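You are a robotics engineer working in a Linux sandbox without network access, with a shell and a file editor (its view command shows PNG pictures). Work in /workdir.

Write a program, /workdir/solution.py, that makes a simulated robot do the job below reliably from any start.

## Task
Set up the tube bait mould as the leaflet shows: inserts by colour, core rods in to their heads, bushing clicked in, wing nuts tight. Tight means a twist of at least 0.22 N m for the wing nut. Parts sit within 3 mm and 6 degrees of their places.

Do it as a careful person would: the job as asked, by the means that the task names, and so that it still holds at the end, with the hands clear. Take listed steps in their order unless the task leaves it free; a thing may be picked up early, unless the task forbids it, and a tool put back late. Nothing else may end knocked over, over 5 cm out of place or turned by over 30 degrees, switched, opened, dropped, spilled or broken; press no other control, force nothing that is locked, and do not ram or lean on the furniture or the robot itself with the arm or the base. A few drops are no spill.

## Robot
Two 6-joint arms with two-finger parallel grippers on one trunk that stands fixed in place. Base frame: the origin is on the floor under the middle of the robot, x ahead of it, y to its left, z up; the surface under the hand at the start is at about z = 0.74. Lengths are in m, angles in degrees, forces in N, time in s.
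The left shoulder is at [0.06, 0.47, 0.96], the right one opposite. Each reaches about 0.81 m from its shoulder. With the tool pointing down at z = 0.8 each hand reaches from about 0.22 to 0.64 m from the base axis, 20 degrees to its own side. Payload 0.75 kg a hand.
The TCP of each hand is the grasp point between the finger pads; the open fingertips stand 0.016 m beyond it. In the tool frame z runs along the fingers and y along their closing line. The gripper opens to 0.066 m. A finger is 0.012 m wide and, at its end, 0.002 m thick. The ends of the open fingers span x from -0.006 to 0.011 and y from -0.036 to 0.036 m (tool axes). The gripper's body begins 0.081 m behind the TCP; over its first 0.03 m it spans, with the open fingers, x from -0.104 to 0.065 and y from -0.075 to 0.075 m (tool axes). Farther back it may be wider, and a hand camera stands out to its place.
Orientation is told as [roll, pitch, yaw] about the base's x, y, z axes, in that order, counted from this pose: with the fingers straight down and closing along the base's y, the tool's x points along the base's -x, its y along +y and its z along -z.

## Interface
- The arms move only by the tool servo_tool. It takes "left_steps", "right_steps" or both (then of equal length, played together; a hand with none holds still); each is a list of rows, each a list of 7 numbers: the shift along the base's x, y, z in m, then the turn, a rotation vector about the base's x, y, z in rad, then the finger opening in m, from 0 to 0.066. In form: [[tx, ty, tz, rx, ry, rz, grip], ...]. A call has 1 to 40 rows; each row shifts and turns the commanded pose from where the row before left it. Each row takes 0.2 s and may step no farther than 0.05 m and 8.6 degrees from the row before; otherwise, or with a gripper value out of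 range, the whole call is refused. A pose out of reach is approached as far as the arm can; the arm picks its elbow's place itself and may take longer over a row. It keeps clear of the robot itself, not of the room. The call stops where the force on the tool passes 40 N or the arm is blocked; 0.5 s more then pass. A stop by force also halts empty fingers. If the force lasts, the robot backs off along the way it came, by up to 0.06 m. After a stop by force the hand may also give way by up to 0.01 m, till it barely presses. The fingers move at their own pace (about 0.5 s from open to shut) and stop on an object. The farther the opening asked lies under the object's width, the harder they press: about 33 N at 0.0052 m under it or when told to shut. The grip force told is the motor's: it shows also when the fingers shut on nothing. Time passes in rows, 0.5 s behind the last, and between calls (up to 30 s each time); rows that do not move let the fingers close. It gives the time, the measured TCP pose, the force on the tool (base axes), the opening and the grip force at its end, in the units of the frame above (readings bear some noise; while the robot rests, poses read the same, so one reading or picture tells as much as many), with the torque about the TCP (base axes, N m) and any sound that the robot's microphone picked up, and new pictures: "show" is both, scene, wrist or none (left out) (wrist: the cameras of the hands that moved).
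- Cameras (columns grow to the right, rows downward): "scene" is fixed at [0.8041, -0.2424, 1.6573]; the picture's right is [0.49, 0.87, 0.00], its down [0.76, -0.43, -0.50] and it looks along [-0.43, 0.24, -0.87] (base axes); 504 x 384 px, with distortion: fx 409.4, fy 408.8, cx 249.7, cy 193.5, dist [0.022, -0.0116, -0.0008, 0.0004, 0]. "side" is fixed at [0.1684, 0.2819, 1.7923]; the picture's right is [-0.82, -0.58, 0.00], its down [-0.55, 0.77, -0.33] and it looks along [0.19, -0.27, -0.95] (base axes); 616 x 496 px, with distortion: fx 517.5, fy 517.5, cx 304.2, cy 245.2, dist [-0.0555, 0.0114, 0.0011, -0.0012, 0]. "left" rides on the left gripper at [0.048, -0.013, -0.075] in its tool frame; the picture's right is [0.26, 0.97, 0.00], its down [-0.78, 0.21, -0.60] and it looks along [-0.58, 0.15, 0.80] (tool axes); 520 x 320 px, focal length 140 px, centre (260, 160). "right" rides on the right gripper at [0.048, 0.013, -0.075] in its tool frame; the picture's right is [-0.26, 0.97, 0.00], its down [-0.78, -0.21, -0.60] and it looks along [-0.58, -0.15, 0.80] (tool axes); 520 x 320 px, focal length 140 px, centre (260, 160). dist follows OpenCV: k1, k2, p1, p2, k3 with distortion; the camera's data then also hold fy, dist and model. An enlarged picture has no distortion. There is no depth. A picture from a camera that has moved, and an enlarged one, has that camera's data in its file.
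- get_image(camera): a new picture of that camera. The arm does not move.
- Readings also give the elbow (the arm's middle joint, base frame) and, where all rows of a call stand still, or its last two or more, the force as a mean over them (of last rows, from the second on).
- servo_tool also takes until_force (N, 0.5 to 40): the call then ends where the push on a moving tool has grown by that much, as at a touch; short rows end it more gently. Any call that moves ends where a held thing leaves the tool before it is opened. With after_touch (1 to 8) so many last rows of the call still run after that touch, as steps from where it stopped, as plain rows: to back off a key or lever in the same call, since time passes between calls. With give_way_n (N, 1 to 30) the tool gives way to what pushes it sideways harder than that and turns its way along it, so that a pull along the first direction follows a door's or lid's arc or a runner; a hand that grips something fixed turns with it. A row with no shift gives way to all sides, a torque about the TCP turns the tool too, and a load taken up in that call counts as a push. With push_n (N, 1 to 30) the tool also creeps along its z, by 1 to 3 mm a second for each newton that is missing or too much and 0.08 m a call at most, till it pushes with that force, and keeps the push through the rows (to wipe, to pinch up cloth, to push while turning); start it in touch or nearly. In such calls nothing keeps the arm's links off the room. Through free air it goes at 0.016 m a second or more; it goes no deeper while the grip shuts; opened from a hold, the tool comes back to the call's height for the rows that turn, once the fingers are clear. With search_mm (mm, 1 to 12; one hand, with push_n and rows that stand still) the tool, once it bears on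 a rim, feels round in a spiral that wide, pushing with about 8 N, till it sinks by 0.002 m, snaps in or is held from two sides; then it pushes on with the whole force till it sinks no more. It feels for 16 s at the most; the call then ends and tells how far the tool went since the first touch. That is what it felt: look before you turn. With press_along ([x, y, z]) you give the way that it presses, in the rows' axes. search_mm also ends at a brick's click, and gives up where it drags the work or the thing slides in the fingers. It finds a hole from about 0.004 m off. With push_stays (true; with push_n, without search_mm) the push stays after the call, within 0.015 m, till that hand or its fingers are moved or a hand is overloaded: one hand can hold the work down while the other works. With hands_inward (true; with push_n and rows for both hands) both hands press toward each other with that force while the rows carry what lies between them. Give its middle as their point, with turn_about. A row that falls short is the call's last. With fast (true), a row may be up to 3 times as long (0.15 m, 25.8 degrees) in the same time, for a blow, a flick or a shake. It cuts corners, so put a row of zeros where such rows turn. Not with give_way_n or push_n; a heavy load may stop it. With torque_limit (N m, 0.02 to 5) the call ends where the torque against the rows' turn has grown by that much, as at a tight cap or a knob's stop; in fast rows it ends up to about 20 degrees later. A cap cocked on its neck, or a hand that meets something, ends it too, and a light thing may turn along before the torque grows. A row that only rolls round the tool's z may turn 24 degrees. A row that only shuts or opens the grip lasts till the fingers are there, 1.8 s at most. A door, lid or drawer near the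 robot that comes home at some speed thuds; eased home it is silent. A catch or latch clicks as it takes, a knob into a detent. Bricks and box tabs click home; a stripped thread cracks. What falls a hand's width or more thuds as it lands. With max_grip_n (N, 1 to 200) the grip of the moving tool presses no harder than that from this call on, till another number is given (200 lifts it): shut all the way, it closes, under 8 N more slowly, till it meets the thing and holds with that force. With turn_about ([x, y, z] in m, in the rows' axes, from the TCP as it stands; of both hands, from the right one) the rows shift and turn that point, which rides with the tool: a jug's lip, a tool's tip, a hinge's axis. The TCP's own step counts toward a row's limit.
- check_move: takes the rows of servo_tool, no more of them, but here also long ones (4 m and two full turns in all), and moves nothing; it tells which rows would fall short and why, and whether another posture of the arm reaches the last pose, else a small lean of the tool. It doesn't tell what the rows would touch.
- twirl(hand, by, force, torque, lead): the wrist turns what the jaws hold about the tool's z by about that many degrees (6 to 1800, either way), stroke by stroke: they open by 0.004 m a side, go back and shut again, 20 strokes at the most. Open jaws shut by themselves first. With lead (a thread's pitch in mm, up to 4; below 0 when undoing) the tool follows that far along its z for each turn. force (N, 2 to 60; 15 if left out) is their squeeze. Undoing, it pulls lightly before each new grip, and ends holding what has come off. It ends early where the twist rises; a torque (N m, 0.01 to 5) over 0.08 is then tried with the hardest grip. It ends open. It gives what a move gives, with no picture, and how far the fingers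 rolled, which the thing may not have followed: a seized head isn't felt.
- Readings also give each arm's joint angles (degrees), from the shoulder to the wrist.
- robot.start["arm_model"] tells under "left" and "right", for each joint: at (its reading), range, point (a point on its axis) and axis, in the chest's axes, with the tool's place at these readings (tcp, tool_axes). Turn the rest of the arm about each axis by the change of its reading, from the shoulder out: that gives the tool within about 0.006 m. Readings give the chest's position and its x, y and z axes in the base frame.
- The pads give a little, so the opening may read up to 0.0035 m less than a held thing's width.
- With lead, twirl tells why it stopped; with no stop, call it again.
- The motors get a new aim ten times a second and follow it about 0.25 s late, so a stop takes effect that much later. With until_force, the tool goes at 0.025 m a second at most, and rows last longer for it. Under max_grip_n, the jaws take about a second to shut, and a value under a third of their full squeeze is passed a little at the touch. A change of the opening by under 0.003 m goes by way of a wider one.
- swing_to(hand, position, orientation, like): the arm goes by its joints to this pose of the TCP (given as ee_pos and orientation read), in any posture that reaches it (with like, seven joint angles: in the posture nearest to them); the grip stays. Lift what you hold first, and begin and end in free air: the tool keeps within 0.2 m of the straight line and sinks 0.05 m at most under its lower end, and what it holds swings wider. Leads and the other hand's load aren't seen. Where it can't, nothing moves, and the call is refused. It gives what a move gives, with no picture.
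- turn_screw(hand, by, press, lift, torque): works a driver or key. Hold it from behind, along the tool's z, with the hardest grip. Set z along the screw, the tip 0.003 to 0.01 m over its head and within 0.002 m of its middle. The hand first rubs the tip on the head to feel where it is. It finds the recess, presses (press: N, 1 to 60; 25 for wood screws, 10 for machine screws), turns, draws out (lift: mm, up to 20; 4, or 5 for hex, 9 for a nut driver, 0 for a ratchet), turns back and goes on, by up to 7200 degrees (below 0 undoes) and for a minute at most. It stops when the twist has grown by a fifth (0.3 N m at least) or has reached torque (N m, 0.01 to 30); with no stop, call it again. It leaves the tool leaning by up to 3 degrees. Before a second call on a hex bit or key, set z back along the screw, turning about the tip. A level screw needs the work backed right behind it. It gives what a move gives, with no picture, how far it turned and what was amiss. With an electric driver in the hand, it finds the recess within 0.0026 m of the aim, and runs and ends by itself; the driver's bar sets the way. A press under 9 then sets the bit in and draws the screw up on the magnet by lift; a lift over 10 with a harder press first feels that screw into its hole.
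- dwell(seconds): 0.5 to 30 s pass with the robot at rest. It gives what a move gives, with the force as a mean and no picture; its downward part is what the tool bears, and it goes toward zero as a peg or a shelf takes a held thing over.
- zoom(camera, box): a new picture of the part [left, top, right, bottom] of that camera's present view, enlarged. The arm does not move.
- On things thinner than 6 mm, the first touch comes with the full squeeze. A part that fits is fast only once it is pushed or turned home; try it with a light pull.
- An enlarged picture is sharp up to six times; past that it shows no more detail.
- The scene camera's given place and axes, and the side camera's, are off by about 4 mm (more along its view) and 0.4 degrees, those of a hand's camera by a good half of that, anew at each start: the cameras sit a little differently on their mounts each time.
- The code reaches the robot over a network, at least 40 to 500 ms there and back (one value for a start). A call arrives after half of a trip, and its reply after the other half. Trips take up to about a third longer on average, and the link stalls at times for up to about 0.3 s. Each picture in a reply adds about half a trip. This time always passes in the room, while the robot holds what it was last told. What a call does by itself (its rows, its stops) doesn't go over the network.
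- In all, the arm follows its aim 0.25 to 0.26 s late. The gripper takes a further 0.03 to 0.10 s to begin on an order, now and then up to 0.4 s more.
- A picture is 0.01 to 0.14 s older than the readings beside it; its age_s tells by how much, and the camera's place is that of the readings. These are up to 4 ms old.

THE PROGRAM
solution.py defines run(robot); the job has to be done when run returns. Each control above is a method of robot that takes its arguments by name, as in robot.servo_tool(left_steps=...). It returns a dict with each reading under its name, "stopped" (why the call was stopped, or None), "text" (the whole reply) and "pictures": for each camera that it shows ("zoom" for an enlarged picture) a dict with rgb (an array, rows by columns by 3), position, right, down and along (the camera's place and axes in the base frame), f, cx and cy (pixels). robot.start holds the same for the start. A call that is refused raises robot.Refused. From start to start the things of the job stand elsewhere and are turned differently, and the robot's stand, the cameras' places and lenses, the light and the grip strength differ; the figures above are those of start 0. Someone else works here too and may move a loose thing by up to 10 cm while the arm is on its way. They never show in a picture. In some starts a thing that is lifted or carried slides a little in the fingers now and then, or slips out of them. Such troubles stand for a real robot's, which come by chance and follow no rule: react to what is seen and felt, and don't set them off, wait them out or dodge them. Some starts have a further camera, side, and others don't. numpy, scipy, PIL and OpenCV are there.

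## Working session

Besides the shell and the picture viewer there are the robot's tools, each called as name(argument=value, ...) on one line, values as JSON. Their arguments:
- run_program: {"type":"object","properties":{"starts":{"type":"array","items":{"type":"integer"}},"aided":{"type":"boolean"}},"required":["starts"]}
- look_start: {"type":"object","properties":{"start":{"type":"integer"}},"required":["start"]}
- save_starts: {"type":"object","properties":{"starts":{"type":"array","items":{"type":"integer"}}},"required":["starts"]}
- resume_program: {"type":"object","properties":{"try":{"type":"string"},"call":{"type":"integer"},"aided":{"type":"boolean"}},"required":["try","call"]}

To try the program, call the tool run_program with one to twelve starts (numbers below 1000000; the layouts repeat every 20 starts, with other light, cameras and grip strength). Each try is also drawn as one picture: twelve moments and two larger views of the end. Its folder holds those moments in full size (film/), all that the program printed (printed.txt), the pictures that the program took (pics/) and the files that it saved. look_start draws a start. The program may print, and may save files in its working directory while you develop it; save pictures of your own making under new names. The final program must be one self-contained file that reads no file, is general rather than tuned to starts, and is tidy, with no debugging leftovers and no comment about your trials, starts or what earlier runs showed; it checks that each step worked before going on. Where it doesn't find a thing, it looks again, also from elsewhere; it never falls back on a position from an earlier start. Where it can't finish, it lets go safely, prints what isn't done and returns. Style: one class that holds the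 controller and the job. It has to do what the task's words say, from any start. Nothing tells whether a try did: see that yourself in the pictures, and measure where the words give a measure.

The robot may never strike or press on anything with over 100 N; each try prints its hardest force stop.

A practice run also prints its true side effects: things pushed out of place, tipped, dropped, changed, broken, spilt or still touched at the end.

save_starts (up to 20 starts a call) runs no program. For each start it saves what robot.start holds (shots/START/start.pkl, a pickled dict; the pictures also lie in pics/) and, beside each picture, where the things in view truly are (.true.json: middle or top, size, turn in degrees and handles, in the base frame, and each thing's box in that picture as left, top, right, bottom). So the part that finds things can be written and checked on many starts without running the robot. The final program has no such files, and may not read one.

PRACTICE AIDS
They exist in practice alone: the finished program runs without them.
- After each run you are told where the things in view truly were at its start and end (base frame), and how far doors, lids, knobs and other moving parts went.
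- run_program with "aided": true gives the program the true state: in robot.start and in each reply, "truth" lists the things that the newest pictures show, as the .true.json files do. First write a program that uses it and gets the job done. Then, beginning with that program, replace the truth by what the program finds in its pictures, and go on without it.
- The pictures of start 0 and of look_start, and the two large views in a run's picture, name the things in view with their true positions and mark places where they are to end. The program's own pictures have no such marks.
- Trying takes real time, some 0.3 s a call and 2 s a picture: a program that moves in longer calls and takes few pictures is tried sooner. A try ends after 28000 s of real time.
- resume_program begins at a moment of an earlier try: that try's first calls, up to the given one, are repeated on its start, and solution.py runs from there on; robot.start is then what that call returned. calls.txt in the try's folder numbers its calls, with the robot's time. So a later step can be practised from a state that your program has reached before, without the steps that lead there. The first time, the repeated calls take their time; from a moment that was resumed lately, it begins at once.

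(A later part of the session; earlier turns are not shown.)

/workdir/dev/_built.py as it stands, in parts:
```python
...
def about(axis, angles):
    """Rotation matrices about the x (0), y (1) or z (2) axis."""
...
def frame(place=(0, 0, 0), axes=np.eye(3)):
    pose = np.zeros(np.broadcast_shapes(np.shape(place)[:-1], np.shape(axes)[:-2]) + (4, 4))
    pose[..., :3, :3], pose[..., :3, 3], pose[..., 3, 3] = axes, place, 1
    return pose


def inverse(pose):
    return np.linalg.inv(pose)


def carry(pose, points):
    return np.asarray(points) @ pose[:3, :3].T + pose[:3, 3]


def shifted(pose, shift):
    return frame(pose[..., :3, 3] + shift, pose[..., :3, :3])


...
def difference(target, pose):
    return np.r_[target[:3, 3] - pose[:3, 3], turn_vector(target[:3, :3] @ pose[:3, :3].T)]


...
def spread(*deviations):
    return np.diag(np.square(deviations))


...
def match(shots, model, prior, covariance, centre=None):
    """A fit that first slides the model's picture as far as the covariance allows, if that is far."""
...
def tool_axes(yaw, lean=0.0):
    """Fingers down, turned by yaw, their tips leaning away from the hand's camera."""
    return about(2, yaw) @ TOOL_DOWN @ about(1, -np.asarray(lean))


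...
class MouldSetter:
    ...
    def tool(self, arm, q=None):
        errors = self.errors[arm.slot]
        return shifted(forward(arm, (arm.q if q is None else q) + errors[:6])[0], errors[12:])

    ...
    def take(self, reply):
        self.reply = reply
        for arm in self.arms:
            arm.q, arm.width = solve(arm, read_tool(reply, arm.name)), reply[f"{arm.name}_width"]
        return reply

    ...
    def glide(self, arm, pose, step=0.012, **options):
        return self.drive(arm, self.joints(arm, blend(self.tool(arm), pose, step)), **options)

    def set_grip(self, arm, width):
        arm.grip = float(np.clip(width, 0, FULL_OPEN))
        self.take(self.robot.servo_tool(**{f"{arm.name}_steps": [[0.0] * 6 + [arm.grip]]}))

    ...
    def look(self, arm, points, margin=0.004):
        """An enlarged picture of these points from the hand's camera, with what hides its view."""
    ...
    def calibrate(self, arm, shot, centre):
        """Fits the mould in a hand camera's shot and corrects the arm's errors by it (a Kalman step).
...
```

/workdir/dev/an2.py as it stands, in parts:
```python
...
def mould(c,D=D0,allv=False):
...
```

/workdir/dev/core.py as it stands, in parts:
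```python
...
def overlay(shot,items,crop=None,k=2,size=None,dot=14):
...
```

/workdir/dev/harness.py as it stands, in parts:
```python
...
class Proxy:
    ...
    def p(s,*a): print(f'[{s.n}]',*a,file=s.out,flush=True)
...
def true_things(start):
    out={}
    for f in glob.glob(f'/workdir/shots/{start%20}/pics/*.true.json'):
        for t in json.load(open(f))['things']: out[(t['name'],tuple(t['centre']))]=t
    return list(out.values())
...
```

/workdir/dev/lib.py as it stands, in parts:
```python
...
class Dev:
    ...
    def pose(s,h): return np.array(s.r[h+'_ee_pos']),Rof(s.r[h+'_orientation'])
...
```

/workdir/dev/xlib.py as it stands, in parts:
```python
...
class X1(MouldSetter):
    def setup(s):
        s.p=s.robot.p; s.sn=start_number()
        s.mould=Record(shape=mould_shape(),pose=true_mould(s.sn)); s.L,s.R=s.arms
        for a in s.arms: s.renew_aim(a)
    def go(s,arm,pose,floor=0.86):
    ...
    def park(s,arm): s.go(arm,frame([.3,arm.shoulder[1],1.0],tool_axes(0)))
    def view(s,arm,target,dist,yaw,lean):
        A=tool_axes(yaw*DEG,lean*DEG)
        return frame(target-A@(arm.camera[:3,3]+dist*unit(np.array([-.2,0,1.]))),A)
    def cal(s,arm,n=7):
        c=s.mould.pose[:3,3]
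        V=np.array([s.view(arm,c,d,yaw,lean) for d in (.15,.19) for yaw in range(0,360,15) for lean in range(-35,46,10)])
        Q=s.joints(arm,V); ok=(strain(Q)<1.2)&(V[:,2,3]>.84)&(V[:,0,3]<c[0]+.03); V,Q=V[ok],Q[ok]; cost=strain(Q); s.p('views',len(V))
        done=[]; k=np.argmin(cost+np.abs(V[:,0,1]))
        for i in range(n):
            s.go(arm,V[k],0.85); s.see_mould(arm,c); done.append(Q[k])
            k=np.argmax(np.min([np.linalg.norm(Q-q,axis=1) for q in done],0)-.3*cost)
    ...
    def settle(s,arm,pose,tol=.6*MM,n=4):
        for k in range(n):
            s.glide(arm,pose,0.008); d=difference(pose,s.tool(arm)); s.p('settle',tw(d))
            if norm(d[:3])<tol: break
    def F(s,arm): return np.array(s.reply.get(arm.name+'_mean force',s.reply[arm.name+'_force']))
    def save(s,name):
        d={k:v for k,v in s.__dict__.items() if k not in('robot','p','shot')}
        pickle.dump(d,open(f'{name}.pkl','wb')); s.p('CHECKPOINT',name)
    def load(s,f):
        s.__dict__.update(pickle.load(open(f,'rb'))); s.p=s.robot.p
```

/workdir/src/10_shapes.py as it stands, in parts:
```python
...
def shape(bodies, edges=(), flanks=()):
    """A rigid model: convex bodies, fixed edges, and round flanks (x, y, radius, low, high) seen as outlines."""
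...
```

```bash
cd /workdir; cat src/20_image.py src/30_arm.py
```

```text
# ---------------------------------------------------------------- edges in pictures

def make_shot(picture):
    axes = Rotation.from_matrix(np.array([picture[k] for k in ("right", "down", "along")]).T).as_matrix()
    rgb = np.ascontiguousarray(picture["rgb"])
    return Record(rgb=rgb, image=cv2.GaussianBlur(rgb.astype(np.float32), (0, 0), 0.7) + 30, f=picture["f"],
                  centre=np.array([picture["cx"], picture["cy"]]), size=np.array(rgb.shape[1::-1]),
                  pose=frame(picture["position"], axes), covers=[], maps={})


def pixels(shot, points):
    local = carry(inverse(shot.pose), points)
    return local[..., :2] / np.maximum(local[..., 2:], 1e-3) * shot.f + shot.centre


def rays(shot, uv):
    flat = (np.asarray(uv, float) - shot.centre) / shot.f
    return unit(np.concatenate([flat, np.ones_like(flat[..., :1])], -1) @ shot.pose[:3, :3].T)


def sample(image, uv):
    grid = (uv - 0.5).astype(np.float32).reshape(len(uv), -1, 2)
    values = cv2.remap(image, grid, None, cv2.INTER_LINEAR, borderMode=cv2.BORDER_REPLICATE)
    return values.reshape(*uv.shape[:-1], -1)


def in_view(shot, points):
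    """Which points are inside the picture and not behind one of the shot's covers."""
    uv, eye = pixels(shot, points), shot.pose[:3, 3]
    seen = (uv > 3).all(1) & (uv < shot.size - 3).all(1) & ((points - eye) @ shot.pose[:3, 2] > 0.02)
    for model, pose, margin in shot.covers:
        way, middle = points - eye, carry(pose, model.middle) - eye
        along = np.clip(way @ middle / (way * way).sum(1), 0, 1)
        near = seen & (np.linalg.norm(middle - along[:, None] * way, axis=1) < model.radius + margin)
        if near.any():
            back = inverse(pose)
            seen[near] = ~hidden(model, carry(back, points[near]), carry(back, eye), margin)
    return seen


def visible_edges(shot, model, pose, covered=True):
    """The model's edge samples that the shot should show, in the model's frame."""
    edges = seen_edges(model, carry(inverse(pose), shot.pose[:3, 3]))
    return edges[in_view(shot, carry(pose, edges[:, :3]))] if covered else edges


def project_edges(shot, edges, pose):
    """Camera-frame points, pixels and picture normals of edge samples."""
    relative = inverse(shot.pose) @ pose
    points, directions = carry(relative, edges[:, :3]), edges[:, 3:] @ relative[:3, :3].T
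    depth = np.maximum(points[:, 2:], 1e-3)
    along = unit(directions[:, :2] - points[:, :2] * directions[:, 2:] / depth)
    return points, points[:, :2] / depth * shot.f + shot.centre, np.c_[-along[:, 1], along[:, 0]]


def edge_candidates(shot, uv, normals, reach):
    """Offsets along each normal at which the picture has an edge, and how distinct each is (0 to 1)."""
    steps, sideways = np.arange(-reach - 2, reach + 3.0), normals[:, ::-1] * (1, -1)
    grid = (uv[:, None, None] + steps[None, :, None, None] * normals[:, None, None]
            + np.array([-1.5, 0, 1.5])[None, None, :, None] * sideways[:, None, None])
    profile = sample(shot.image, grid).mean(2)
    slope = np.linalg.norm(profile[:, 2:] - profile[:, :-2], axis=2) / 2
    before, here, after = slope[:, :-2], slope[:, 1:-1], slope[:, 2:]
    contrast = np.where((here >= before) & (here > after), here, 0) / profile[:, 2:-2].mean(2)
    fraction = np.clip(0.5 * (before - after) / np.minimum(before - 2 * here + after, -1e-9), -0.5, 0.5)
    rows, best = np.arange(len(uv))[:, None], np.argsort(-contrast, 1)[:, :4]
    contrast = contrast[rows, best] ** 2
    return steps[2:-2][best] + fraction[rows, best], contrast / (contrast + 0.04 ** 2)


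def edge_maps(shot, slack):
    """For eight directions, how near each pixel is to an edge of that direction."""
    if slack not in shot.maps:
        logarithm = np.log(shot.image)
        gx, gy = (cv2.Sobel(logarithm, -1, *order, scale=1 / 8) for order in ((1, 0), (0, 1)))
        xx, yy, xy = (gx * gx).sum(2), (gy * gy).sum(2), (gx * gy).sum(2)
        strength, direction = (xx + yy) / (xx + yy + 0.05 ** 2), 0.5 * np.arctan2(2 * xy, xx - yy)
        disc = cv2.getStructuringElement(cv2.MORPH_ELLIPSE, (2 * slack + 1,) * 2)
        layers = [(strength * np.exp(-8 * np.sin(direction - k * np.pi / 8) ** 2)).astype(np.float32)
                  for k in range(8)]
        shot.maps[slack] = np.array([cv2.GaussianBlur(cv2.dilate(m, disc), (0, 0), slack * 0.7) for m in layers])
    return shot.maps[slack]


def slide_match(shot, model, pose, span, slack):
    """Slides the model's picture by up to span pixels; gives the best score and the pixel shift."""
    edges = visible_edges(shot, model, pose)
    if len(edges) < 12:
        return 0.0, np.zeros(2)
    _, uv, normals = project_edges(shot, edges[::len(edges) // 250 + 1], pose)
    layer = np.round(np.arctan2(normals[:, 1], normals[:, 0]) / np.pi * 8).astype(int) % 8
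    shifts = np.arange(-(span // slack), span // slack + 1) * slack
    u, v = (np.clip(uv[:, k, None] + shifts, 0, shot.size[k] - 1).astype(int) for k in (0, 1))
    scores = edge_maps(shot, slack)[layer[:, None, None], v[:, :, None], u[:, None, :]].mean(0)
    row, column = np.unravel_index(scores.argmax(), scores.shape)
    return float(scores[row, column]), np.array([shifts[column], shifts[row]], float)


def fit(shots, model, prior, covariance, start=None, centre=None, widths=(4, 3, 2, 1.4, 1, 0.7, 0.7)):
    """Fits the model's pose to the edges in the shots, held to a prior pose with that covariance of its twist.

    The score is the share of the model's visible edges that were found.
    """
    centre = prior[:3, 3] if centre is None else centre
    stiffness = np.linalg.inv(covariance + 1e-12 * np.eye(6))
    twist = np.zeros(6)
    if start is not None:
        twist[3:] = turn_vector(start[:3, :3] @ prior[:3, :3].T)
        twist[:3] = start[:3, 3] - twisted(prior, twist, centre)[:3, 3]
    result = Record(pose=prior, twist=np.zeros(6), score=0.0, count=0, information=np.zeros((6, 6)))
    edges = None
    for stage, width in enumerate(widths):
        pose, rows = twisted(prior, twist, centre), []
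        if stage % 3 == 0:
            edges = [visible_edges(shot, model, pose) for shot in shots]
        for shot, seen in zip(shots, edges):
            if len(seen):
                points, uv, normals = project_edges(shot, seen, pose)
                pull = np.c_[normals, -(normals * points[:, :2]).sum(1) / points[:, 2]] * shot.f / points[:, 2:]
                pull = pull @ shot.pose[:3, :3].T
                lever = np.cross(carry(pose, seen[:, :3]) - centre - twist[:3], pull)
                noise = np.hypot(0.9, 0.35 * MM * shot.f / points[:, 2])
                rows.append((np.hstack([pull, lever]), noise, *edge_candidates(shot, uv, normals, int(2.5 * width + 2))))
        if sum(len(row[0]) for row in rows) < 12:
            return result
        jacobian, noise, offsets, weights = (np.concatenate(column) for column in zip(*rows))
        step = np.zeros(6)
        for _ in range(4):
            share = weights * np.exp(-0.5 * ((offsets - (jacobian @ step)[:, None]) / width) ** 2)
            share /= share.sum(1)[:, None] + 0.15
            weight = 1 / (noise ** 2 + width ** 2)
            information = jacobian.T @ (jacobian * (share.sum(1) * weight)[:, None])
            step = np.linalg.solve(information + stiffness,
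                                   jacobian.T @ ((share * offsets).sum(1) * weight) - stiffness @ twist)
        twist = np.r_[twist[:3] + step[:3], turn_vector(turn(step[3:]) @ turn(twist[3:]))]
    return Record(pose=twisted(prior, twist, centre), twist=twist, score=float(share.sum(1).mean()),
                  count=len(share), information=information)


def match(shots, model, prior, covariance, centre=None):
    """A fit that first slides the model's picture as far as the covariance allows, if that is far."""
    shot, middle = shots[0], carry(prior, model.middle) if centre is None else centre
    scale = shot.f / norm(middle - shot.pose[:3, 3])
    span = 3 * scale * np.sqrt(covariance[0, 0] + covariance[1, 1])
    if span < 12:
        return fit(shots, model, prior, covariance, centre=centre)
    shift = slide_match(shot, model, prior, int(min(span, 120)), 3 if span < 60 else 5)[1]
    uv = pixels(shot, middle)
    start = frame(shot.pose[:3, 3], swing(rays(shot, uv), rays(shot, uv + shift))) @ shifted(prior, -shot.pose[:3, 3])
    start = shifted(prior, carry(start @ inverse(prior), middle) - middle)
    return fit(shots, model, prior, covariance, start, centre, (9, 7, 5, 4, 3, 2, 1.4, 1, 0.7, 0.7))


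# ---------------------------------------------------------------- arms

JOINT_AXES = (2, 1, 1, 2, 1, 2)
JOINT_LOW = np.array([-110, -70, 32, -150, 13, -168]) * DEG
JOINT_HIGH = np.array([110, 66, 165, 150, 120, 168]) * DEG
DEAD_BAND = np.array([0.12, 0.82, 0.35, 0.15, 0.2, 0.15]) * DEG
TREMOR = np.array([0.08, 0.14, 0.15, 0.17, 0.2, 0.2]) * DEG


def read_tool(reply, hand):
    axes = Rotation.from_euler("xyz", reply[f"{hand}_orientation"], degrees=True).as_matrix()
    return frame(reply[f"{hand}_ee_pos"], axes @ TOOL_DOWN)


def make_arm(start, hand):
    """An arm as a chain that stands upright when all its joints are at zero."""
    model = start["arm_model"][hand]
    points, axes = np.array(model["point"]), np.array(model["axis"])
    shoulder, elbow, wrist = points[[1, 3, 5]]
    upper = turn(-axes[0] * model["at"][0] * DEG) @ turn(-axes[1] * model["at"][1] * DEG) @ (elbow - shoulder)
    links = np.array([0 * Z, upper * (1, 0, 1), norm(wrist - elbow) * Z, 0 * Z, 0 * Z, norm(model["tcp"] - wrist) * Z])
    view = make_shot(start["pictures"][hand])
    arm = Record(name=hand, shoulder=shoulder + start["chest position"], links=links, view=view,
                 camera=inverse(read_tool(start, hand)) @ view.pose, grip=FULL_OPEN, width=FULL_OPEN, load=None,
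                 slot=slice(15 * HANDS.index(hand), 15 * HANDS.index(hand) + 15), direction=np.zeros(6))
    arm.q = solve(arm, read_tool(start, hand))
    arm.aim = arm.q
    arm.lead = np.c_[np.zeros(6), DEAD_BAND, np.array([0, -2.0, -0.8, 0, 0, 0]) * DEG]
    arm.lead_doubt = np.array([spread(0.3 * DEG, 0.3 * band, DEG) for band in DEAD_BAND])
    return arm


def forward(arm, q):
    """The tool's pose, and each joint's place and axis, for one or many sets of joint angles."""
    axes, place, places, directions = np.eye(3), np.broadcast_to(arm.shoulder, q[..., :3].shape), [], []
    for k, axis in enumerate(JOINT_AXES):
        axes = axes @ about(axis, q[..., k])
        places.append(place)
        directions.append(axes[..., axis])
        place = place + axes @ arm.links[k]
    return frame(place, axes), np.stack(places, -2), np.stack(directions, -2)


def solve(arm, poses):
    """Joint angles with the elbow up; out of reach the elbow comes out straight."""
    x, y, z = np.moveaxis(poses[..., :3, 3] - arm.links[5, 2] * poses[..., :3, 2] - arm.shoulder, -1, 0)
    upper, fore, crank = norm(arm.links[1]), norm(arm.links[2]), np.arctan2(arm.links[1, 0], arm.links[1, 2])
    bend = np.arccos(np.clip((x * x + y * y + z * z - upper ** 2 - fore ** 2) / (2 * upper * fore), -1, 1))
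    slope = np.arctan2(np.hypot(x, y), z) - np.arctan2(fore * np.sin(bend), upper + fore * np.cos(bend))
    waist = np.arctan2(y, x)
    rest = about(1, -slope - bend) @ about(2, -waist) @ poses[..., :3, :3]
    return np.stack([waist, slope - crank, bend + crank, np.arctan2(rest[..., 1, 2], rest[..., 0, 2]),
                     np.arccos(np.clip(rest[..., 2, 2], -1, 1)), np.arctan2(rest[..., 2, 1], -rest[..., 2, 0])], -1)


def strain(q):
    """How awkward postures are: it grows near the joints' limits and is infinite past them."""
    room = np.minimum(q - JOINT_LOW, JOINT_HIGH - q) / (np.array([20, 10, 30, 70, 25, 25]) * DEG)
    return np.where((room < 0).any(-1), np.inf, (np.clip(1 - room, 0, 1) ** 2).sum(-1))


def lead_terms(arm, q, direction):
    """What the motors' aim must lead each joint by: a constant, its friction, and the weight that it carries."""
    tool, places, axes = forward(arm, q)
    weight = (tool[:3, 3] + places[5]) / 2
    return np.c_[np.ones(6), direction, np.cross(axes, weight - places) @ -Z]


def learn_lead(arm, moved):
    """A Kalman step for each joint that has just slid freely, or that stuck although it should have."""
    terms = lead_terms(arm, arm.q, arm.direction)
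    surprise = arm.aim - arm.q - (arm.lead * terms).sum(1)
    telling = (np.abs(arm.direction) == 1) & ((moved * arm.direction > 0.1 * DEG) | (surprise * arm.direction > 0))
    arm.lead_doubt[:, 0, 0] += (0.25 * TREMOR) ** 2 + (0.003 * np.minimum(np.abs(moved).max(), 1)) ** 2
    shared = np.einsum("jab,jb->ja", arm.lead_doubt, terms)
    gain = shared * (telling / ((shared * terms).sum(1) + TREMOR ** 2))[:, None]
    arm.lead += gain * surprise[:, None]
    arm.lead_doubt -= gain[:, :, None] * shared[:, None]


def tool_axes(yaw, lean=0.0):
    """Fingers down, turned by yaw, their tips leaning away from the hand's camera."""
    return about(2, yaw) @ TOOL_DOWN @ about(1, -np.asarray(lean))


def blend(start, end, step=0.012, turn_step=4 * DEG):
    """Poses along the straight way from one pose to another, slowing towards the end."""
    twist = difference(end, start)
    count = int(1.5 * max(norm(twist[:3]) / step, norm(twist[3:]) / turn_step)) + 1
    return np.array([twisted(start, twist * share) for share in np.sin(np.arange(1, count + 1) / count * np.pi / 2)])
```

```bash
cd /workdir; cat src/40_motion.py dev/core.py dev/harness.py dev/xlib.py dev/exp.py
```

```text
class MouldSetter:
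    """The controller of both arms, and the job."""

    def __init__(self, robot):
        self.robot, self.reply = robot, robot.start
        self.arms = [make_arm(robot.start, hand) for hand in HANDS]
        self.errors = np.zeros(34)
        arm_doubt = [DEG, DEG, DEG, 3 * DEG, 3 * DEG, 3 * DEG, *[2.5 * MM] * 3, *[0.25 * DEG] * 3, *[3 * MM] * 3]
        self.doubt = spread(*arm_doubt, *arm_doubt, 10 * MM, 10 * MM, 3 * MM, 2 * DEG)
        self.finger_shapes, self.palm = [finger_shape(side) for side in (-1, 1)], palm_shape()
        self.mould, self.things = None, []

    # ------------------------------------------------------------ where the hands truly are

    def tool(self, arm, q=None):
        errors = self.errors[arm.slot]
        return shifted(forward(arm, (arm.q if q is None else q) + errors[:6])[0], errors[12:])

    def joints(self, arm, poses):
        errors = self.errors[arm.slot]
        return solve(arm, shifted(poses, -errors[12:])) - errors[:6]

    def mount(self, arm):
        return twisted(arm.camera, self.errors[arm.slot][6:12])

    def hand_parts(self, width):
        fingers = [(model, frame(side * width / 2 * Y)) for side, model in zip((-1, 1), self.finger_shapes)]
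        return fingers + [(self.palm, frame())]

    # ------------------------------------------------------------ moving

    def take(self, reply):
        self.reply = reply
        for arm in self.arms:
            arm.q, arm.width = solve(arm, read_tool(reply, arm.name)), reply[f"{arm.name}_width"]
        return reply

    def drive(self, arm, path, free=True, **options):
        """Follows joint angles row by row, with the aim leading by friction and sag. Gives why it stopped."""
        start = before = arm.q
        aims = [arm.aim]
        for q in path:
            arm.direction = np.clip(arm.direction + (q - before) / (0.04 * DEG), -1, 1)
            aims.append(q + (arm.lead * lead_terms(arm, q, arm.direction)).sum(1))
            before = q
        poses = forward(arm, np.array(aims))[0]
        rows = []
        for last, pose in zip(poses, poses[1:]):
            step = difference(pose, last)
            count = int(max(norm(step[:3]) / 0.049, norm(step[3:]) / (8.5 * DEG))) + 1
            rows += [[*map(float, step / count), float(arm.grip)]] * count
        arm.aim = aims[-1]
        for first in range(0, len(rows), 40):
            self.take(self.robot.servo_tool(**{f"{arm.name}_steps": rows[first:first + 40]}, **options))
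            if self.reply["stopped"] or "out of reach" in self.reply["text"]:
                self.lose_aim(arm)
                return self.reply["stopped"] or "out of reach"
        if free:
            learn_lead(arm, arm.q - start)
        return None

    def lose_aim(self, arm):
        """After a stop the commanded pose starts anew from about where the arm is."""
        arm.direction = np.zeros(6)
        arm.aim = arm.q + (arm.lead * lead_terms(arm, arm.q, arm.direction)).sum(1)
        arm.lead_doubt[:, 0, 0] += (2 * DEAD_BAND) ** 2

    def renew_aim(self, arm):
        """In free air: gives the commanded pose a known value again."""
        arm.aim = arm.q + (arm.lead * lead_terms(arm, arm.q, 0 * arm.direction)).sum(1)
        pose = forward(arm, arm.aim)[0]
        angles = Rotation.from_matrix(pose[:3, :3] @ TOOL_DOWN).as_euler("xyz", degrees=True)
        self.take(self.robot.swing_to(hand=arm.name, position=pose[:3, 3].tolist(), orientation=angles.tolist()))
        arm.direction = np.zeros(6)

    def glide(self, arm, pose, step=0.012, **options):
        return self.drive(arm, self.joints(arm, blend(self.tool(arm), pose, step)), **options)

    def set_grip(self, arm, width):
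        arm.grip = float(np.clip(width, 0, FULL_OPEN))
        self.take(self.robot.servo_tool(**{f"{arm.name}_steps": [[0.0] * 6 + [arm.grip]]}))

    def joint_way(self, arm, start, end):
        poses = self.tool(arm, start + np.linspace(0, 1, 11)[:, None] * (end - start))
        steps = np.abs([difference(b, a) for a, b in zip(poses, poses[1:])]).sum(0)
        count = int(1.5 * max(norm(steps[:3]) / 0.04, norm(steps[3:]) / (8 * DEG))) + 2
        return start + (1 - np.cos(np.arange(1, count + 1) / count * np.pi))[:, None] / 2 * (end - start)

    # ------------------------------------------------------------ looking

    def look(self, arm, points, margin=0.004):
        """An enlarged picture of these points from the hand's camera, with what hides its view."""
        arm.view.pose = self.tool(arm) @ self.mount(arm)
        size, rim = arm.view.size, margin * arm.view.f / norm(np.mean(points, 0) - arm.view.pose[:3, 3])
        uv = np.clip(pixels(arm.view, points), 0, size)
        half = size / 2 * np.clip(((np.ptp(uv, axis=0) + 2 * rim) / size).max(), 1 / 6, 1)
        middle = np.clip((uv.min(0) + uv.max(0)) / 2, half, size - half)
        box = [int(round(v)) for v in (*(middle - half), *(middle + half))]
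        shot = make_shot(self.robot.zoom(camera=arm.name, box=box)["pictures"]["zoom"])
        arm.q = solve(arm, shot.pose @ inverse(arm.camera))
        return self.pose_shot(arm, shot)

    def pose_shot(self, arm, shot):
        tool = self.tool(arm)
        shot.pose = tool @ self.mount(arm)
        shot.covers = [(model, tool @ pose, 1.5 * MM) for model, pose in self.hand_parts(arm.width)[:2]]
        return shot

    def calibrate(self, arm, shot, centre):
        """Fits the mould in a hand camera's shot and corrects the arm's errors by it (a Kalman step).

        Gives the mould's pose as this shot shows it, or None where it does not show it.
        """
        mould, (_, places, axes) = self.mould, forward(arm, arm.q + self.errors[arm.slot][:6])
        tool = self.tool(arm)[:3, :3].T
        effects = np.zeros((34, 6))
        effects[arm.slot] = -np.block([[np.cross(axes, centre - places), axes], [tool, 0 * tool],
                                       [np.cross(tool, centre - shot.pose[:3, 3]), tool], [np.eye(3), 0 * tool]])
        effects[30:] = np.vstack([np.eye(6)[:3], np.r_[np.cross(Z, centre - mould.pose[:3, 3]), Z]])
        covariance = effects.T @ self.doubt @ effects
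        covariance += 0.01 * np.diag(np.diag(covariance)) + spread(*[0.4 * MM] * 3, *[0.12 * DEG] * 3)
        found = match([shot], mould.shape, mould.pose, covariance, centre)
        stiffness = np.linalg.inv(covariance)
        if found.score < 0.4 or found.count < 60 or found.twist @ stiffness @ found.twist > 60:
            return None
        seen = inverse(shot.pose) @ found.pose
        gain = self.doubt @ effects @ stiffness
        change = gain @ found.twist
        self.errors += change
        self.doubt -= gain @ (covariance - np.linalg.inv(stiffness + found.information)) @ gain.T
        mould.pose = twisted(mould.pose, np.r_[change[30:33], 0, 0, change[33]])
        return self.pose_shot(arm, shot).pose @ seen

"""Loads the pieces of the program for development."""
import glob,pickle,sys,os,time,traceback
SRC=os.environ.get('SRC','/workdir/src')
_src=''.join(open(f).read() for f in sorted(glob.glob(SRC+'/*.py')))
open('/workdir/dev/_built.py','w').write(_src) if os.getcwd().startswith('/workdir/dev') else None
import linecache
linecache.cache['built']=(len(_src),None,_src.splitlines(True),'built')
exec(compile(_src,'built','exec'))
from PIL import Image
np.set_printoptions(precision=4,suppress=True,linewidth=200)
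def overlay(shot,items,crop=None,k=2,size=None,dot=14):
    im=cv2.resize(shot.rgb,None,fx=k,fy=k,interpolation=cv2.INTER_CUBIC)
    allp=[]
    for model,pose in items:
        e=visible_edges(shot,model,pose)
        if len(e)==0: continue
        uv=pixels(shot,carry(pose,e[:,:3])); allp.append(uv)
        for p in uv: cv2.circle(im,(int(p[0]*k*16-8),int(p[1]*k*16-8)),dot,(255,0,255),-1,cv2.LINE_AA,4)
    if crop and allp:
        uv=np.vstack(allp)*k; c=(uv.min(0)+uv.max(0))/2; r=np.ptp(uv,axis=0).max()*.6+8
        im=cv2.resize(cv2.getRectSubPix(im,(int(2*r),int(2*r)),tuple(map(float,c))),(crop,crop),interpolation=cv2.INTER_AREA)
    return im
def grid(ims,cols,f='/workdir/v/a.png'):
    h=max(i.shape[0] for i in ims);w=max(i.shape[1] for i in ims)
    W=np.zeros((h*((len(ims)+cols-1)//cols),w*cols,3),np.uint8)
    for k,i in enumerate(ims): W[k//cols*h:k//cols*h+i.shape[0],k%cols*w:k%cols*w+i.shape[1]]=i
    Image.fromarray(W).save(f)
def mm(v): return np.round(np.asarray(v)*1000,1)
def tw(t): return f'{mm(t[:3])}mm {np.round(t[3:]/DEG,2)}deg'
"""Development wrapper: logs every call, keeps checkpoints, replays logs offline."""
from core import *
import json
class Proxy:
    def __init__(s,robot,n0=0):
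        s.robot=robot; s.start=robot.start; s.Refused=getattr(robot,'Refused',RuntimeError); s.n=n0
        s.f=open('calls.pkl','wb'); pickle.dump(('start',{},robot.start),s.f); s.out=open('log.txt','w'); s.last=robot.start
    def p(s,*a): print(f'[{s.n}]',*a,file=s.out,flush=True)
    def __getattr__(s,name):
        def f(**kw):
            r=getattr(s.robot,name)(**kw); s.n+=1
            pickle.dump((name,kw,r,s.n),s.f); s.f.flush()
            if 'left_ee_pos' in r: s.last=r
            t=[l for l in r['text'].split('\n') if l and not l.startswith(('clock','left_','right_','chest','left joints','right joints'))]
            if name!='zoom' and (r['stopped'] or t): s.p('   ',name,'stopped:',r['stopped'],'|',' / '.join(t)[:400])
            return r
        return f
def true_things(start):
    out={}
    for f in glob.glob(f'/workdir/shots/{start%20}/pics/*.true.json'):
        for t in json.load(open(f))['things']: out[(t['name'],tuple(t['centre']))]=t
    return list(out.values())
def start_number(): return int(os.getcwd().rsplit('start',1)[1].split('_')[0])
def true_mould(start):
    rods=sorted(t['centre'] for t in true_things(start) if t['name']=='core rod')
    w=sorted(t['centre'] for t in true_things(start) if 'washer' in t['name'])
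    return frame([w[0][0]+.075,min(a[1] for a in w)-.225,.776])
def load_calls(d):
    f=open(d+'/calls.pkl','rb'); L=[]
    while True:
        try: L.append(pickle.load(f))
        except EOFError: return L
def load_shot(d,n,L=None):
    L=L or load_calls(d); c=L[n]; cam,p=list(c[2]['pictures'].items())[0]
    if 'rgb' not in p: p=dict(p,rgb=np.array(Image.open(sorted(glob.glob(d+'/pics/*zoom.png'))[sum(x[0]=='zoom' for x in L[:n])]).convert('RGB')))
    return make_shot(p),c[1].get('camera',cam)
def rectify(shot,origin,u,v,ur,vr,res=0.0001,grid_mm=5,gain=1):
    us=np.arange(*ur,res*1000); vs=np.arange(*vr,res*1000)
    P=origin+(us[None,:,None]*u+vs[:,None,None]*v)*MM
    im=np.clip(sample(shot.rgb,pixels(shot,P)).astype(float)*gain,0,255).astype(np.uint8).copy()
    for a in np.arange(np.ceil(ur[0]/grid_mm)*grid_mm,ur[1],grid_mm):
        k=int(round((a-ur[0])/res/1000)); im[::5,min(k,im.shape[1]-1)]=(255,255,0); cv2.putText(im,'%d'%a,(k,10),0,.35,(255,255,0))
    for a in np.arange(np.ceil(vr[0]/grid_mm)*grid_mm,vr[1],grid_mm):
        k=int(round((a-vr[0])/res/1000)); im[min(k,im.shape[0]-1),::5]=(255,255,0); cv2.putText(im,'%d'%a,(0,k),0,.35,(255,255,0))
    return im
from harness import *
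class X1(MouldSetter):
    def setup(s):
        s.p=s.robot.p; s.sn=start_number()
        s.mould=Record(shape=mould_shape(),pose=true_mould(s.sn)); s.L,s.R=s.arms
        for a in s.arms: s.renew_aim(a)
    def go(s,arm,pose,floor=0.86):
        q=s.joints(arm,pose); assert np.isfinite(strain(q)),(q/DEG)
        here=s.tool(arm)
        if here[2,3]<floor-0.01: s.glide(arm,shifted(here,(floor-here[2,3])*Z),0.03)
        up=shifted(pose,max(0,floor-pose[2,3])*Z)
        P=s.tool(arm,s.joint_way(arm,arm.q,s.joints(arm,up))); P[:,2,3]=np.maximum(P[:,2,3],floor-.01)
        path=s.joints(arm,P)
        if up[2,3]>pose[2,3]+1e-4: path=np.vstack([path,s.joints(arm,blend(up,pose))])
        r=s.drive(arm,path); s.p('go',arm.name,tw(difference(pose,s.tool(arm))),r)
    def park(s,arm): s.go(arm,frame([.3,arm.shoulder[1],1.0],tool_axes(0)))
    def view(s,arm,target,dist,yaw,lean):
        A=tool_axes(yaw*DEG,lean*DEG)
        return frame(target-A@(arm.camera[:3,3]+dist*unit(np.array([-.2,0,1.]))),A)
    def cal(s,arm,n=7):
        c=s.mould.pose[:3,3]
        V=np.array([s.view(arm,c,d,yaw,lean) for d in (.15,.19) for yaw in range(0,360,15) for lean in range(-35,46,10)])
        Q=s.joints(arm,V); ok=(strain(Q)<1.2)&(V[:,2,3]>.84)&(V[:,0,3]<c[0]+.03); V,Q=V[ok],Q[ok]; cost=strain(Q); s.p('views',len(V))
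        done=[]; k=np.argmin(cost+np.abs(V[:,0,1]))
        for i in range(n):
            s.go(arm,V[k],0.85); s.see_mould(arm,c); done.append(Q[k])
            k=np.argmax(np.min([np.linalg.norm(Q-q,axis=1) for q in done],0)-.3*cost)
    def peek(s,arm,c):
        shot=s.look(arm,carry(s.mould.pose,s.mould.shape.corners))
        f=match([shot],s.mould.shape,s.mould.pose,spread(*[2*MM]*3,*[.7*DEG]*3),c)
        return f'true-read {tw(-f.twist)} {f.score:.2f}'
    def see_mould(s,arm,c):
        shot=s.look(arm,carry(s.mould.pose,s.mould.shape.corners)); before=s.mould.pose; cam0=shot.pose
        seen=s.calibrate(arm,shot,c); e=s.errors[arm.slot]; s.shot=shot
        s.p('cal',int(shot.f),None if seen is None else tw(difference(cam0@inverse(shot.pose)@seen,before)),(e[:6]/DEG).round(1),mm(e[6:9]))
        return seen
    def settle(s,arm,pose,tol=.6*MM,n=4):
        for k in range(n):
            s.glide(arm,pose,0.008); d=difference(pose,s.tool(arm)); s.p('settle',tw(d))
            if norm(d[:3])<tol: break
    def F(s,arm): return np.array(s.reply.get(arm.name+'_mean force',s.reply[arm.name+'_force']))
    def save(s,name):
        d={k:v for k,v in s.__dict__.items() if k not in('robot','p','shot')}
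        pickle.dump(d,open(f'{name}.pkl','wb')); s.p('CHECKPOINT',name)
    def load(s,f):
        s.__dict__.update(pickle.load(open(f,'rb'))); s.p=s.robot.p
from xlib import *
def run(robot):
    J=X1(Proxy(robot)); J.setup(); p=J.p; L,R=J.arms
    if J.sn==0:
        J.park(L); J.cal(R); J.save('calR'); a=R
        for w in (.066,.045,.025,.012,0):
            J.set_grip(a,w); J.robot.get_image(camera='right'); p('width',w,a.width)
        spot=np.array([.33,-.15,J.mould.pose[2,3]-.025])
        for yaw,lean,side in ((30,0,0),(30,15,0),(30,30,0),(30,45,0),(30,-15,0),(180,-15,0),(180,-30,0),(180,-38,0),(120,0,15),(120,0,30),(120,0,45)):
            A=tool_axes(yaw*DEG,lean*DEG)@about(0,side*DEG); T=frame(spot-A@[0,0,.016],A)
            if not np.isfinite(strain(J.joints(a,T))): p('no',yaw,lean,side); continue
            J.go(a,shifted(T,.02*Z),.80); J.glide(a,shifted(T,-.003*Z),.004,free=False)
            t=J.tool(a); p('touch',yaw,lean,side,mm(carry(t,[0,0,.016])-spot),t[2,:3],J.F(a))
        J.go(a,shifted(T,.1*Z))
    else:
        J.park(R); J.cal(L); J.save('calL'); a=L; M=J.mould.pose
        for tag,P in (('nut',carry(M,[-.1,.335,-.005])),('stud',carry(M,[0,.085,.015])),('knob',carry(M,[.05,.29,.015]))):
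            for yaw,lean in ((0,0),(0,35),(60,35),(-60,35),(-110,35),(110,35),(30,48)):
                v=J.view(a,P,.115,yaw,lean)
                if not np.isfinite(strain(J.joints(a,v))) or v[2,3]<P[2]+.025: p('no',tag,yaw,lean); continue
                J.go(a,v,.87); J.look(a,P+np.array([[0,0,0.]]),.03 if tag!='knob' else .06); p('shot',tag,yaw,lean)
        J.go(a,shifted(v,.1*Z))
```

```bash
cd /workdir; ls runs; ls start0/pics; cat shots/1/pics/*scene*.true.json | head -c 5000
```

```text
002_start0
003_start0
004_start0
005_start0
006_start0
006_start1
006_start3
007_start0
007_start1
008_start0
009_start0
010_start0
010_start1
011_start0
011_start1
000_left.json
000_left.png
000_right.json
000_right.png
000_scene.json
000_scene.png
000_side.json
000_side.png
{"time_s": 0.0, "things": [{"name": "guide pin", "centre": [0.537, -0.005, 0.766], "size": [0.012, 0.012, 0.03], "yaw": -32.0, "tilt": 0, "foot_top_z": [0.751, 0.781], "box": [181, 247, 188, 256]}, {"name": "guide pin", "centre": [0.312, 0.342, 0.766], "size": [0.012, 0.012, 0.03], "yaw": -63.0, "tilt": 0, "foot_top_z": [0.751, 0.781], "box": [347, 290, 354, 298]}, {"name": "red skirt insert", "centre": [0.379, -0.276, 0.759], "size": [0.02, 0.026, 0.016], "yaw": -136.0, "tilt": 0, "foot_top_z": [0.751, 0.767], "box": [169, 155, 179, 164]}, {"name": "core rod", "centre": [0.476, -0.19, 0.765], "size": [0.015, 0.015, 0.087], "yaw": -90.0, "tilt": 90, "foot_top_z": [0.757, 0.774], "box": [150, 183, 177, 202]}, {"name": "gold skirt insert", "centre": [0.394, -0.371, 0.759], "size": [0.02, 0.026, 0.016], "yaw": -54.0, "tilt": 0, "foot_top_z": [0.751, 0.767], "box": [147, 139, 157, 150]}, {"name": "core rod", "centre": [0.476, -0.228, 0.765], "size": [0.015, 0.015, 0.087], "yaw": -90.0, "tilt": 90, "foot_top_z":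 [0.757, 0.774], "box": [142, 175, 170, 193]}, {"name": "green skirt insert", "centre": [0.276, -0.179, 0.759], "size": [0.02, 0.026, 0.016], "yaw": -46.0, "tilt": 0, "foot_top_z": [0.751, 0.767], "box": [217, 156, 225, 165]}, {"name": "core rod", "centre": [0.476, -0.266, 0.765], "size": [0.015, 0.015, 0.087], "yaw": -90.0, "tilt": 90, "foot_top_z": [0.757, 0.774], "box": [135, 167, 162, 185]}, {"name": "blue skirt insert", "centre": [0.31, -0.307, 0.759], "size": [0.02, 0.026, 0.016], "yaw": 110.0, "tilt": 0, "foot_top_z": [0.751, 0.767], "box": [181, 137, 192, 148]}, {"name": "core rod", "centre": [0.476, -0.304, 0.765], "size": [0.015, 0.015, 0.087], "yaw": -90.0, "tilt": 90, "foot_top_z": [0.757, 0.774], "box": [128, 160, 154, 177]}, {"name": "purple skirt insert", "centre": [0.354, -0.225, 0.759], "size": [0.02, 0.026, 0.016], "yaw": 144.0, "tilt": 0, "foot_top_z": [0.751, 0.767], "box": [188, 160, 195, 170]}, {"name": "core rod", "centre": [0.476, -0.342, 0.765], "size": [0.015, 0.015, 0.087], "yaw": -90.0, "tilt": 90, "foot_top_z": [0.757, 0.774], "box": [121, 152, 148, 170]}, {"name": "tube mould lid", "centre": [0.485, 0.29, 0.784], "size": [0.2, 0.1, 0.042], "yaw": -90.0, "tilt": 0, "foot_top_z": [0.763, 0.805], "box": [235, 280, 332, 381]}, {"name": "clamp washer", "centre": [0.36, 0.225, 0.761], "size": [0.024, 0.024, 0.005], "yaw": -90.0, "tilt": 0, "foot_top_z": [0.759, 0.764], "box": [294, 268, 305, 277]}, {"name": "clamp washer", "centre": [0.36, 0.275, 0.761], "size": [0.024, 0.024, 0.005], "yaw": -90.0, "tilt": 0, "foot_top_z": [0.759, 0.764], "box": [309, 282, 320, 293]}, {"name": "sprue bushing", "centre": [0.425, -0.132, 0.762], "size": [0.025, 0.025, 0.023], "yaw": -101.0, "tilt": 0, "foot_top_z": [0.751, 0.774], "box": [185, 191, 195, 202]}]}
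```

View /workdir/start0/pics/000_side.png

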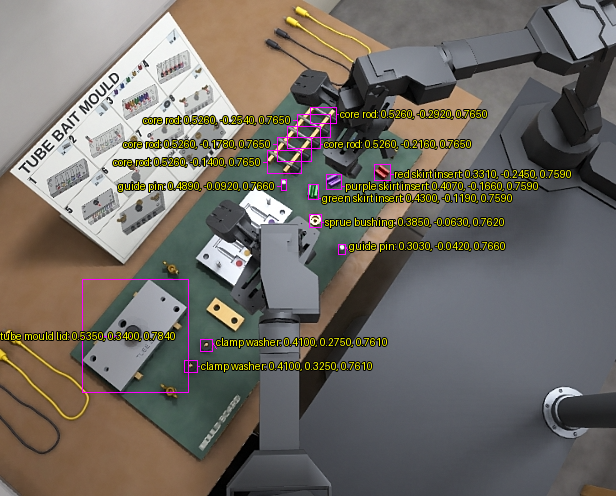

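View /workdir/start0/pics/000_scene.png

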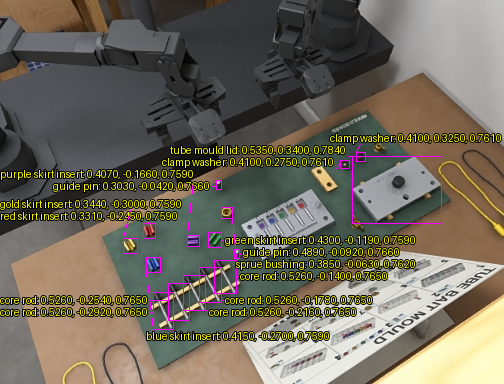

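```bash
cd /workdir; cat >> dev/xlib.py <<'EOF'
    # ---- manipulation experiments
    def truth(s,name):
        return [t for t in true_things(s.sn) if name in t['name']]
    def thing(s,kind,place,yaw=0,axes=None):
        t=Record(kind=kind,shape=globals()[kind+'_shape'](),pose=frame(place,about(2,yaw*DEG) if axes is None else axes)); s.things.append(t); return t
    def snap(s,arm,shot,items,tag):
        im=overlay(shot,items,k=1,dot=10); Image.fromarray(im).save(f'{s.robot.n:03d}_{tag}.png')
    def find(s,arm,t,sd=3,yaw=5,tilt=.3,z=1,tag='find'):
        shot=s.look(arm,carry(t.pose,t.shape.corners),.008)
        f=match([shot],t.shape,t.pose,spread(sd*MM,sd*MM,z*MM,tilt*DEG,tilt*DEG,yaw*DEG)); t.pose=f.pose
        s.p(tag,t.kind,tw(f.twist),f'{f.score:.2f}',f.count,mm(t.pose[:3,3])); s.snap(arm,shot,[(t.shape,t.pose)],tag+t.kind); return f
    def gp(s,point,yaw,lean,deep=12,x=2.5):
        A=tool_axes(yaw*DEG,lean*DEG); return frame(point-A@np.array([x,0,deep])*MM,A)
    def grab(s,arm,t,T,opening,back=.03,n=3,**kw):
        s.set_grip(arm,opening); s.go(arm,shifted(T,back*Z)); s.settle(arm,T,1.0*MM,n)
        arm.grip=0.; s.take(s.robot.servo_tool(**{arm.name+'_steps':[[0.]*7]*2},**kw))
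        arm.load=t; t.held=inverse(s.tool(arm))@t.pose; s.p('grab',t.kind,'width',mm(arm.width),'F',s.reply[arm.name+'_grasp_force'],s.F(arm),tw(difference(T,s.tool(arm))))
    def inhand(s,arm,sd=2,rot=3):
        t=arm.load; shot=s.look(arm,carry(s.tool(arm)@t.held,t.shape.corners),.008); T=s.tool(arm); P=T@t.held
        f=match([shot],t.shape,P,spread(*[sd*MM]*3,*[rot*DEG]*3)); t.held=inverse(T)@f.pose; t.pose=f.pose
        s.p('inhand',t.kind,tw(f.twist),f'{f.score:.2f}',f.count,'held',mm(t.held[:3,3]),'axis',f.pose[:3,2].round(3),'w',mm(arm.width)); s.snap(arm,shot,[(t.shape,f.pose)],'hand'+t.kind)
    def lift(s,arm,h=.05,step=.012): s.glide(arm,shifted(s.tool(arm),h*Z),step,free=False); s.p('lift',s.F(arm),mm(arm.width))
    def at(s,arm,P): return P@inverse(arm.load.held)
    def where(s,arm): return s.tool(arm)@arm.load.held
    def rel(s,arm): return mm(carry(inverse(s.mould.pose),s.where(arm)[:3,3]))
    def cover(s,arm,c):
        shot=s.look(arm,carry(s.mould.pose,s.mould.shape.corners)); before=s.mould.pose; cam0=shot.pose
        if arm.load is not None: shot.covers.append((arm.load.shape,s.where(arm),2*MM))
        extra=shot.covers[2:]; seen=s.calibrate(arm,shot,c); shot.covers+=extra
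        s.p('cover',int(shot.f),None if seen is None else tw(difference(cam0@inverse(shot.pose)@seen,before))); s.snap(arm,shot,[(s.mould.shape,s.mould.pose)],'mould')
    def press(s,arm,P,depths,step=.003):
        for d in depths:
            r=s.glide(arm,s.at(arm,shifted(P,d*MM*Z)),step,free=False); s.p('press',d,'rel',s.rel(arm),'F',s.F(arm),'w',mm(arm.width),r)
    def drop(s,arm,opening):
        arm.load.pose=s.where(arm); s.set_grip(arm,opening); arm.load=None
    def tr(s,name):
        r=s.robot.get_image(camera='scene')
        for t in r.get('truth',[]):
            if name in t['name']: s.p('TRUE',t['name'],t['centre'],t['yaw'],t['tilt'],t['foot_top_z'])
EOF
cat > dev/exp.py <<'EOF'
from xlib import *
def run(robot):
    J=X1(Proxy(robot)); J.setup(); p=J.p; L,R=J.arms
    J.park(R); J.cal(L,6); a=L; M=J.mould.pose
    pin=J.thing('pin',[.312,.342,.766])
    J.go(a,J.view(a,pin.pose[:3,3],.14,-30,0)); J.find(a,pin)
    J.grab(a,pin,J.gp(carry(pin.pose,[0,0,.008]),-30,0),.03); J.lift(a,.06); J.inhand(a)
    P=J.mould.pose@frame([.035,.085,.015],about(2,-15*DEG))
    J.go(a,J.at(a,shifted(P,.012*Z)),.87); J.cover(a,P[:3,3]); J.inhand(a,1,1)
    P=J.mould.pose@frame([.035,.085,.015],about(2,-15*DEG))
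    J.save('pin')
    J.settle(a,J.at(a,shifted(P,.003*Z)),.8*MM)
    J.press(a,P,[-2,-5,-8,-11,-14,-17,-20,-23]); J.inhand(a,1,1)
    J.drop(a,.03); J.lift(a,.05); J.find(a,pin,z=3,tilt=2); J.tr('pin'); J.save('pinin')
    lid=J.thing('lid',[.485,.29,.763])
    J.go(a,J.view(a,lid.pose[:3,3],.2,-45,10)); J.find(a,lid,yaw=2)
    J.grab(a,lid,J.gp(carry(lid.pose,[0,0,.030]),-45,15,8),.05,.04); J.save('lidgrab')
    for k in range(3): J.lift(a,.025)
    J.inhand(a); J.tr('lid'); J.save('lidup')
EOF
cat solution.py
```

```text
import sys
sys.path.insert(0,'/workdir/dev')
from exp import run
```

run_program(starts=[1], aided=true)

```text
start 1: the program ran to its end; ended at 122 s after 60 calls; force stops 0; side effects: tm top is still touched; picture: runs/012_start1/film.png
truly, at the start (base frame, m): guide pin middle [0.537, -0.005, 0.766], turned -32.0 degrees; guide pin middle [0.312, 0.342, 0.766], turned -63.0 degrees; red skirt insert middle [0.379, -0.276, 0.759], turned -136.0 degrees; core rod middle [0.476, -0.19, 0.765], turned -90.0 degrees; gold skirt insert middle [0.394, -0.371, 0.759], turned -54.0 degrees; core rod middle [0.476, -0.228, 0.765], turned -90.0 degrees; green skirt insert middle [0.276, -0.179, 0.759], turned -46.0 degrees; core rod middle [0.476, -0.266, 0.765], turned -90.0 degrees; blue skirt insert middle [0.31, -0.307, 0.759], turned 110.0 degrees; core rod middle [0.476, -0.304, 0.765], turned -90.0 degrees; purple skirt insert middle [0.354, -0.225, 0.759], turned 144.0 degrees; core rod middle [0.476, -0.342, 0.765], turned -90.0 degrees; tube mould lid middle [0.485, 0.29, 0.784], turned -90.0 degrees; clamp washer middle [0.36, 0.225, 0.761], turned -90.0 degrees; clamp washer middle [0.36, 0.275, 0.761],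 turned -90.0 degrees; sprue bushing middle [0.425, -0.132, 0.762], turned -101.0 degrees
truly, at the end (base frame, m): guide pin middle [0.537, -0.005, 0.766], turned -32.0 degrees; guide pin middle [0.47, 0.085, 0.778], turned -78.0 degrees; red skirt insert middle [0.379, -0.276, 0.759], turned -136.0 degrees; core rod middle [0.476, -0.19, 0.765], turned -90.0 degrees; gold skirt insert middle [0.394, -0.371, 0.759], turned -54.0 degrees; core rod middle [0.476, -0.228, 0.765], turned -90.0 degrees; green skirt insert middle [0.276, -0.179, 0.759], turned -46.0 degrees; core rod middle [0.476, -0.266, 0.765], turned -90.0 degrees; blue skirt insert middle [0.31, -0.307, 0.759], turned 110.0 degrees; core rod middle [0.476, -0.304, 0.765], turned -90.0 degrees; purple skirt insert middle [0.354, -0.225, 0.759], turned 144.0 degrees; core rod middle [0.476, -0.342, 0.765], turned -90.0 degrees; tube mould lid middle [0.474, 0.296, 0.834], turned -90.0 degrees; clamp washer middle [0.36, 0.225, 0.761], turned -90.0 degrees; clamp washer middle [0.36, 0.275, 0.761], turned -90.0 degrees; sprue bushing middle [0.425, -0.132, 0.762], turned -101.0 degrees
```

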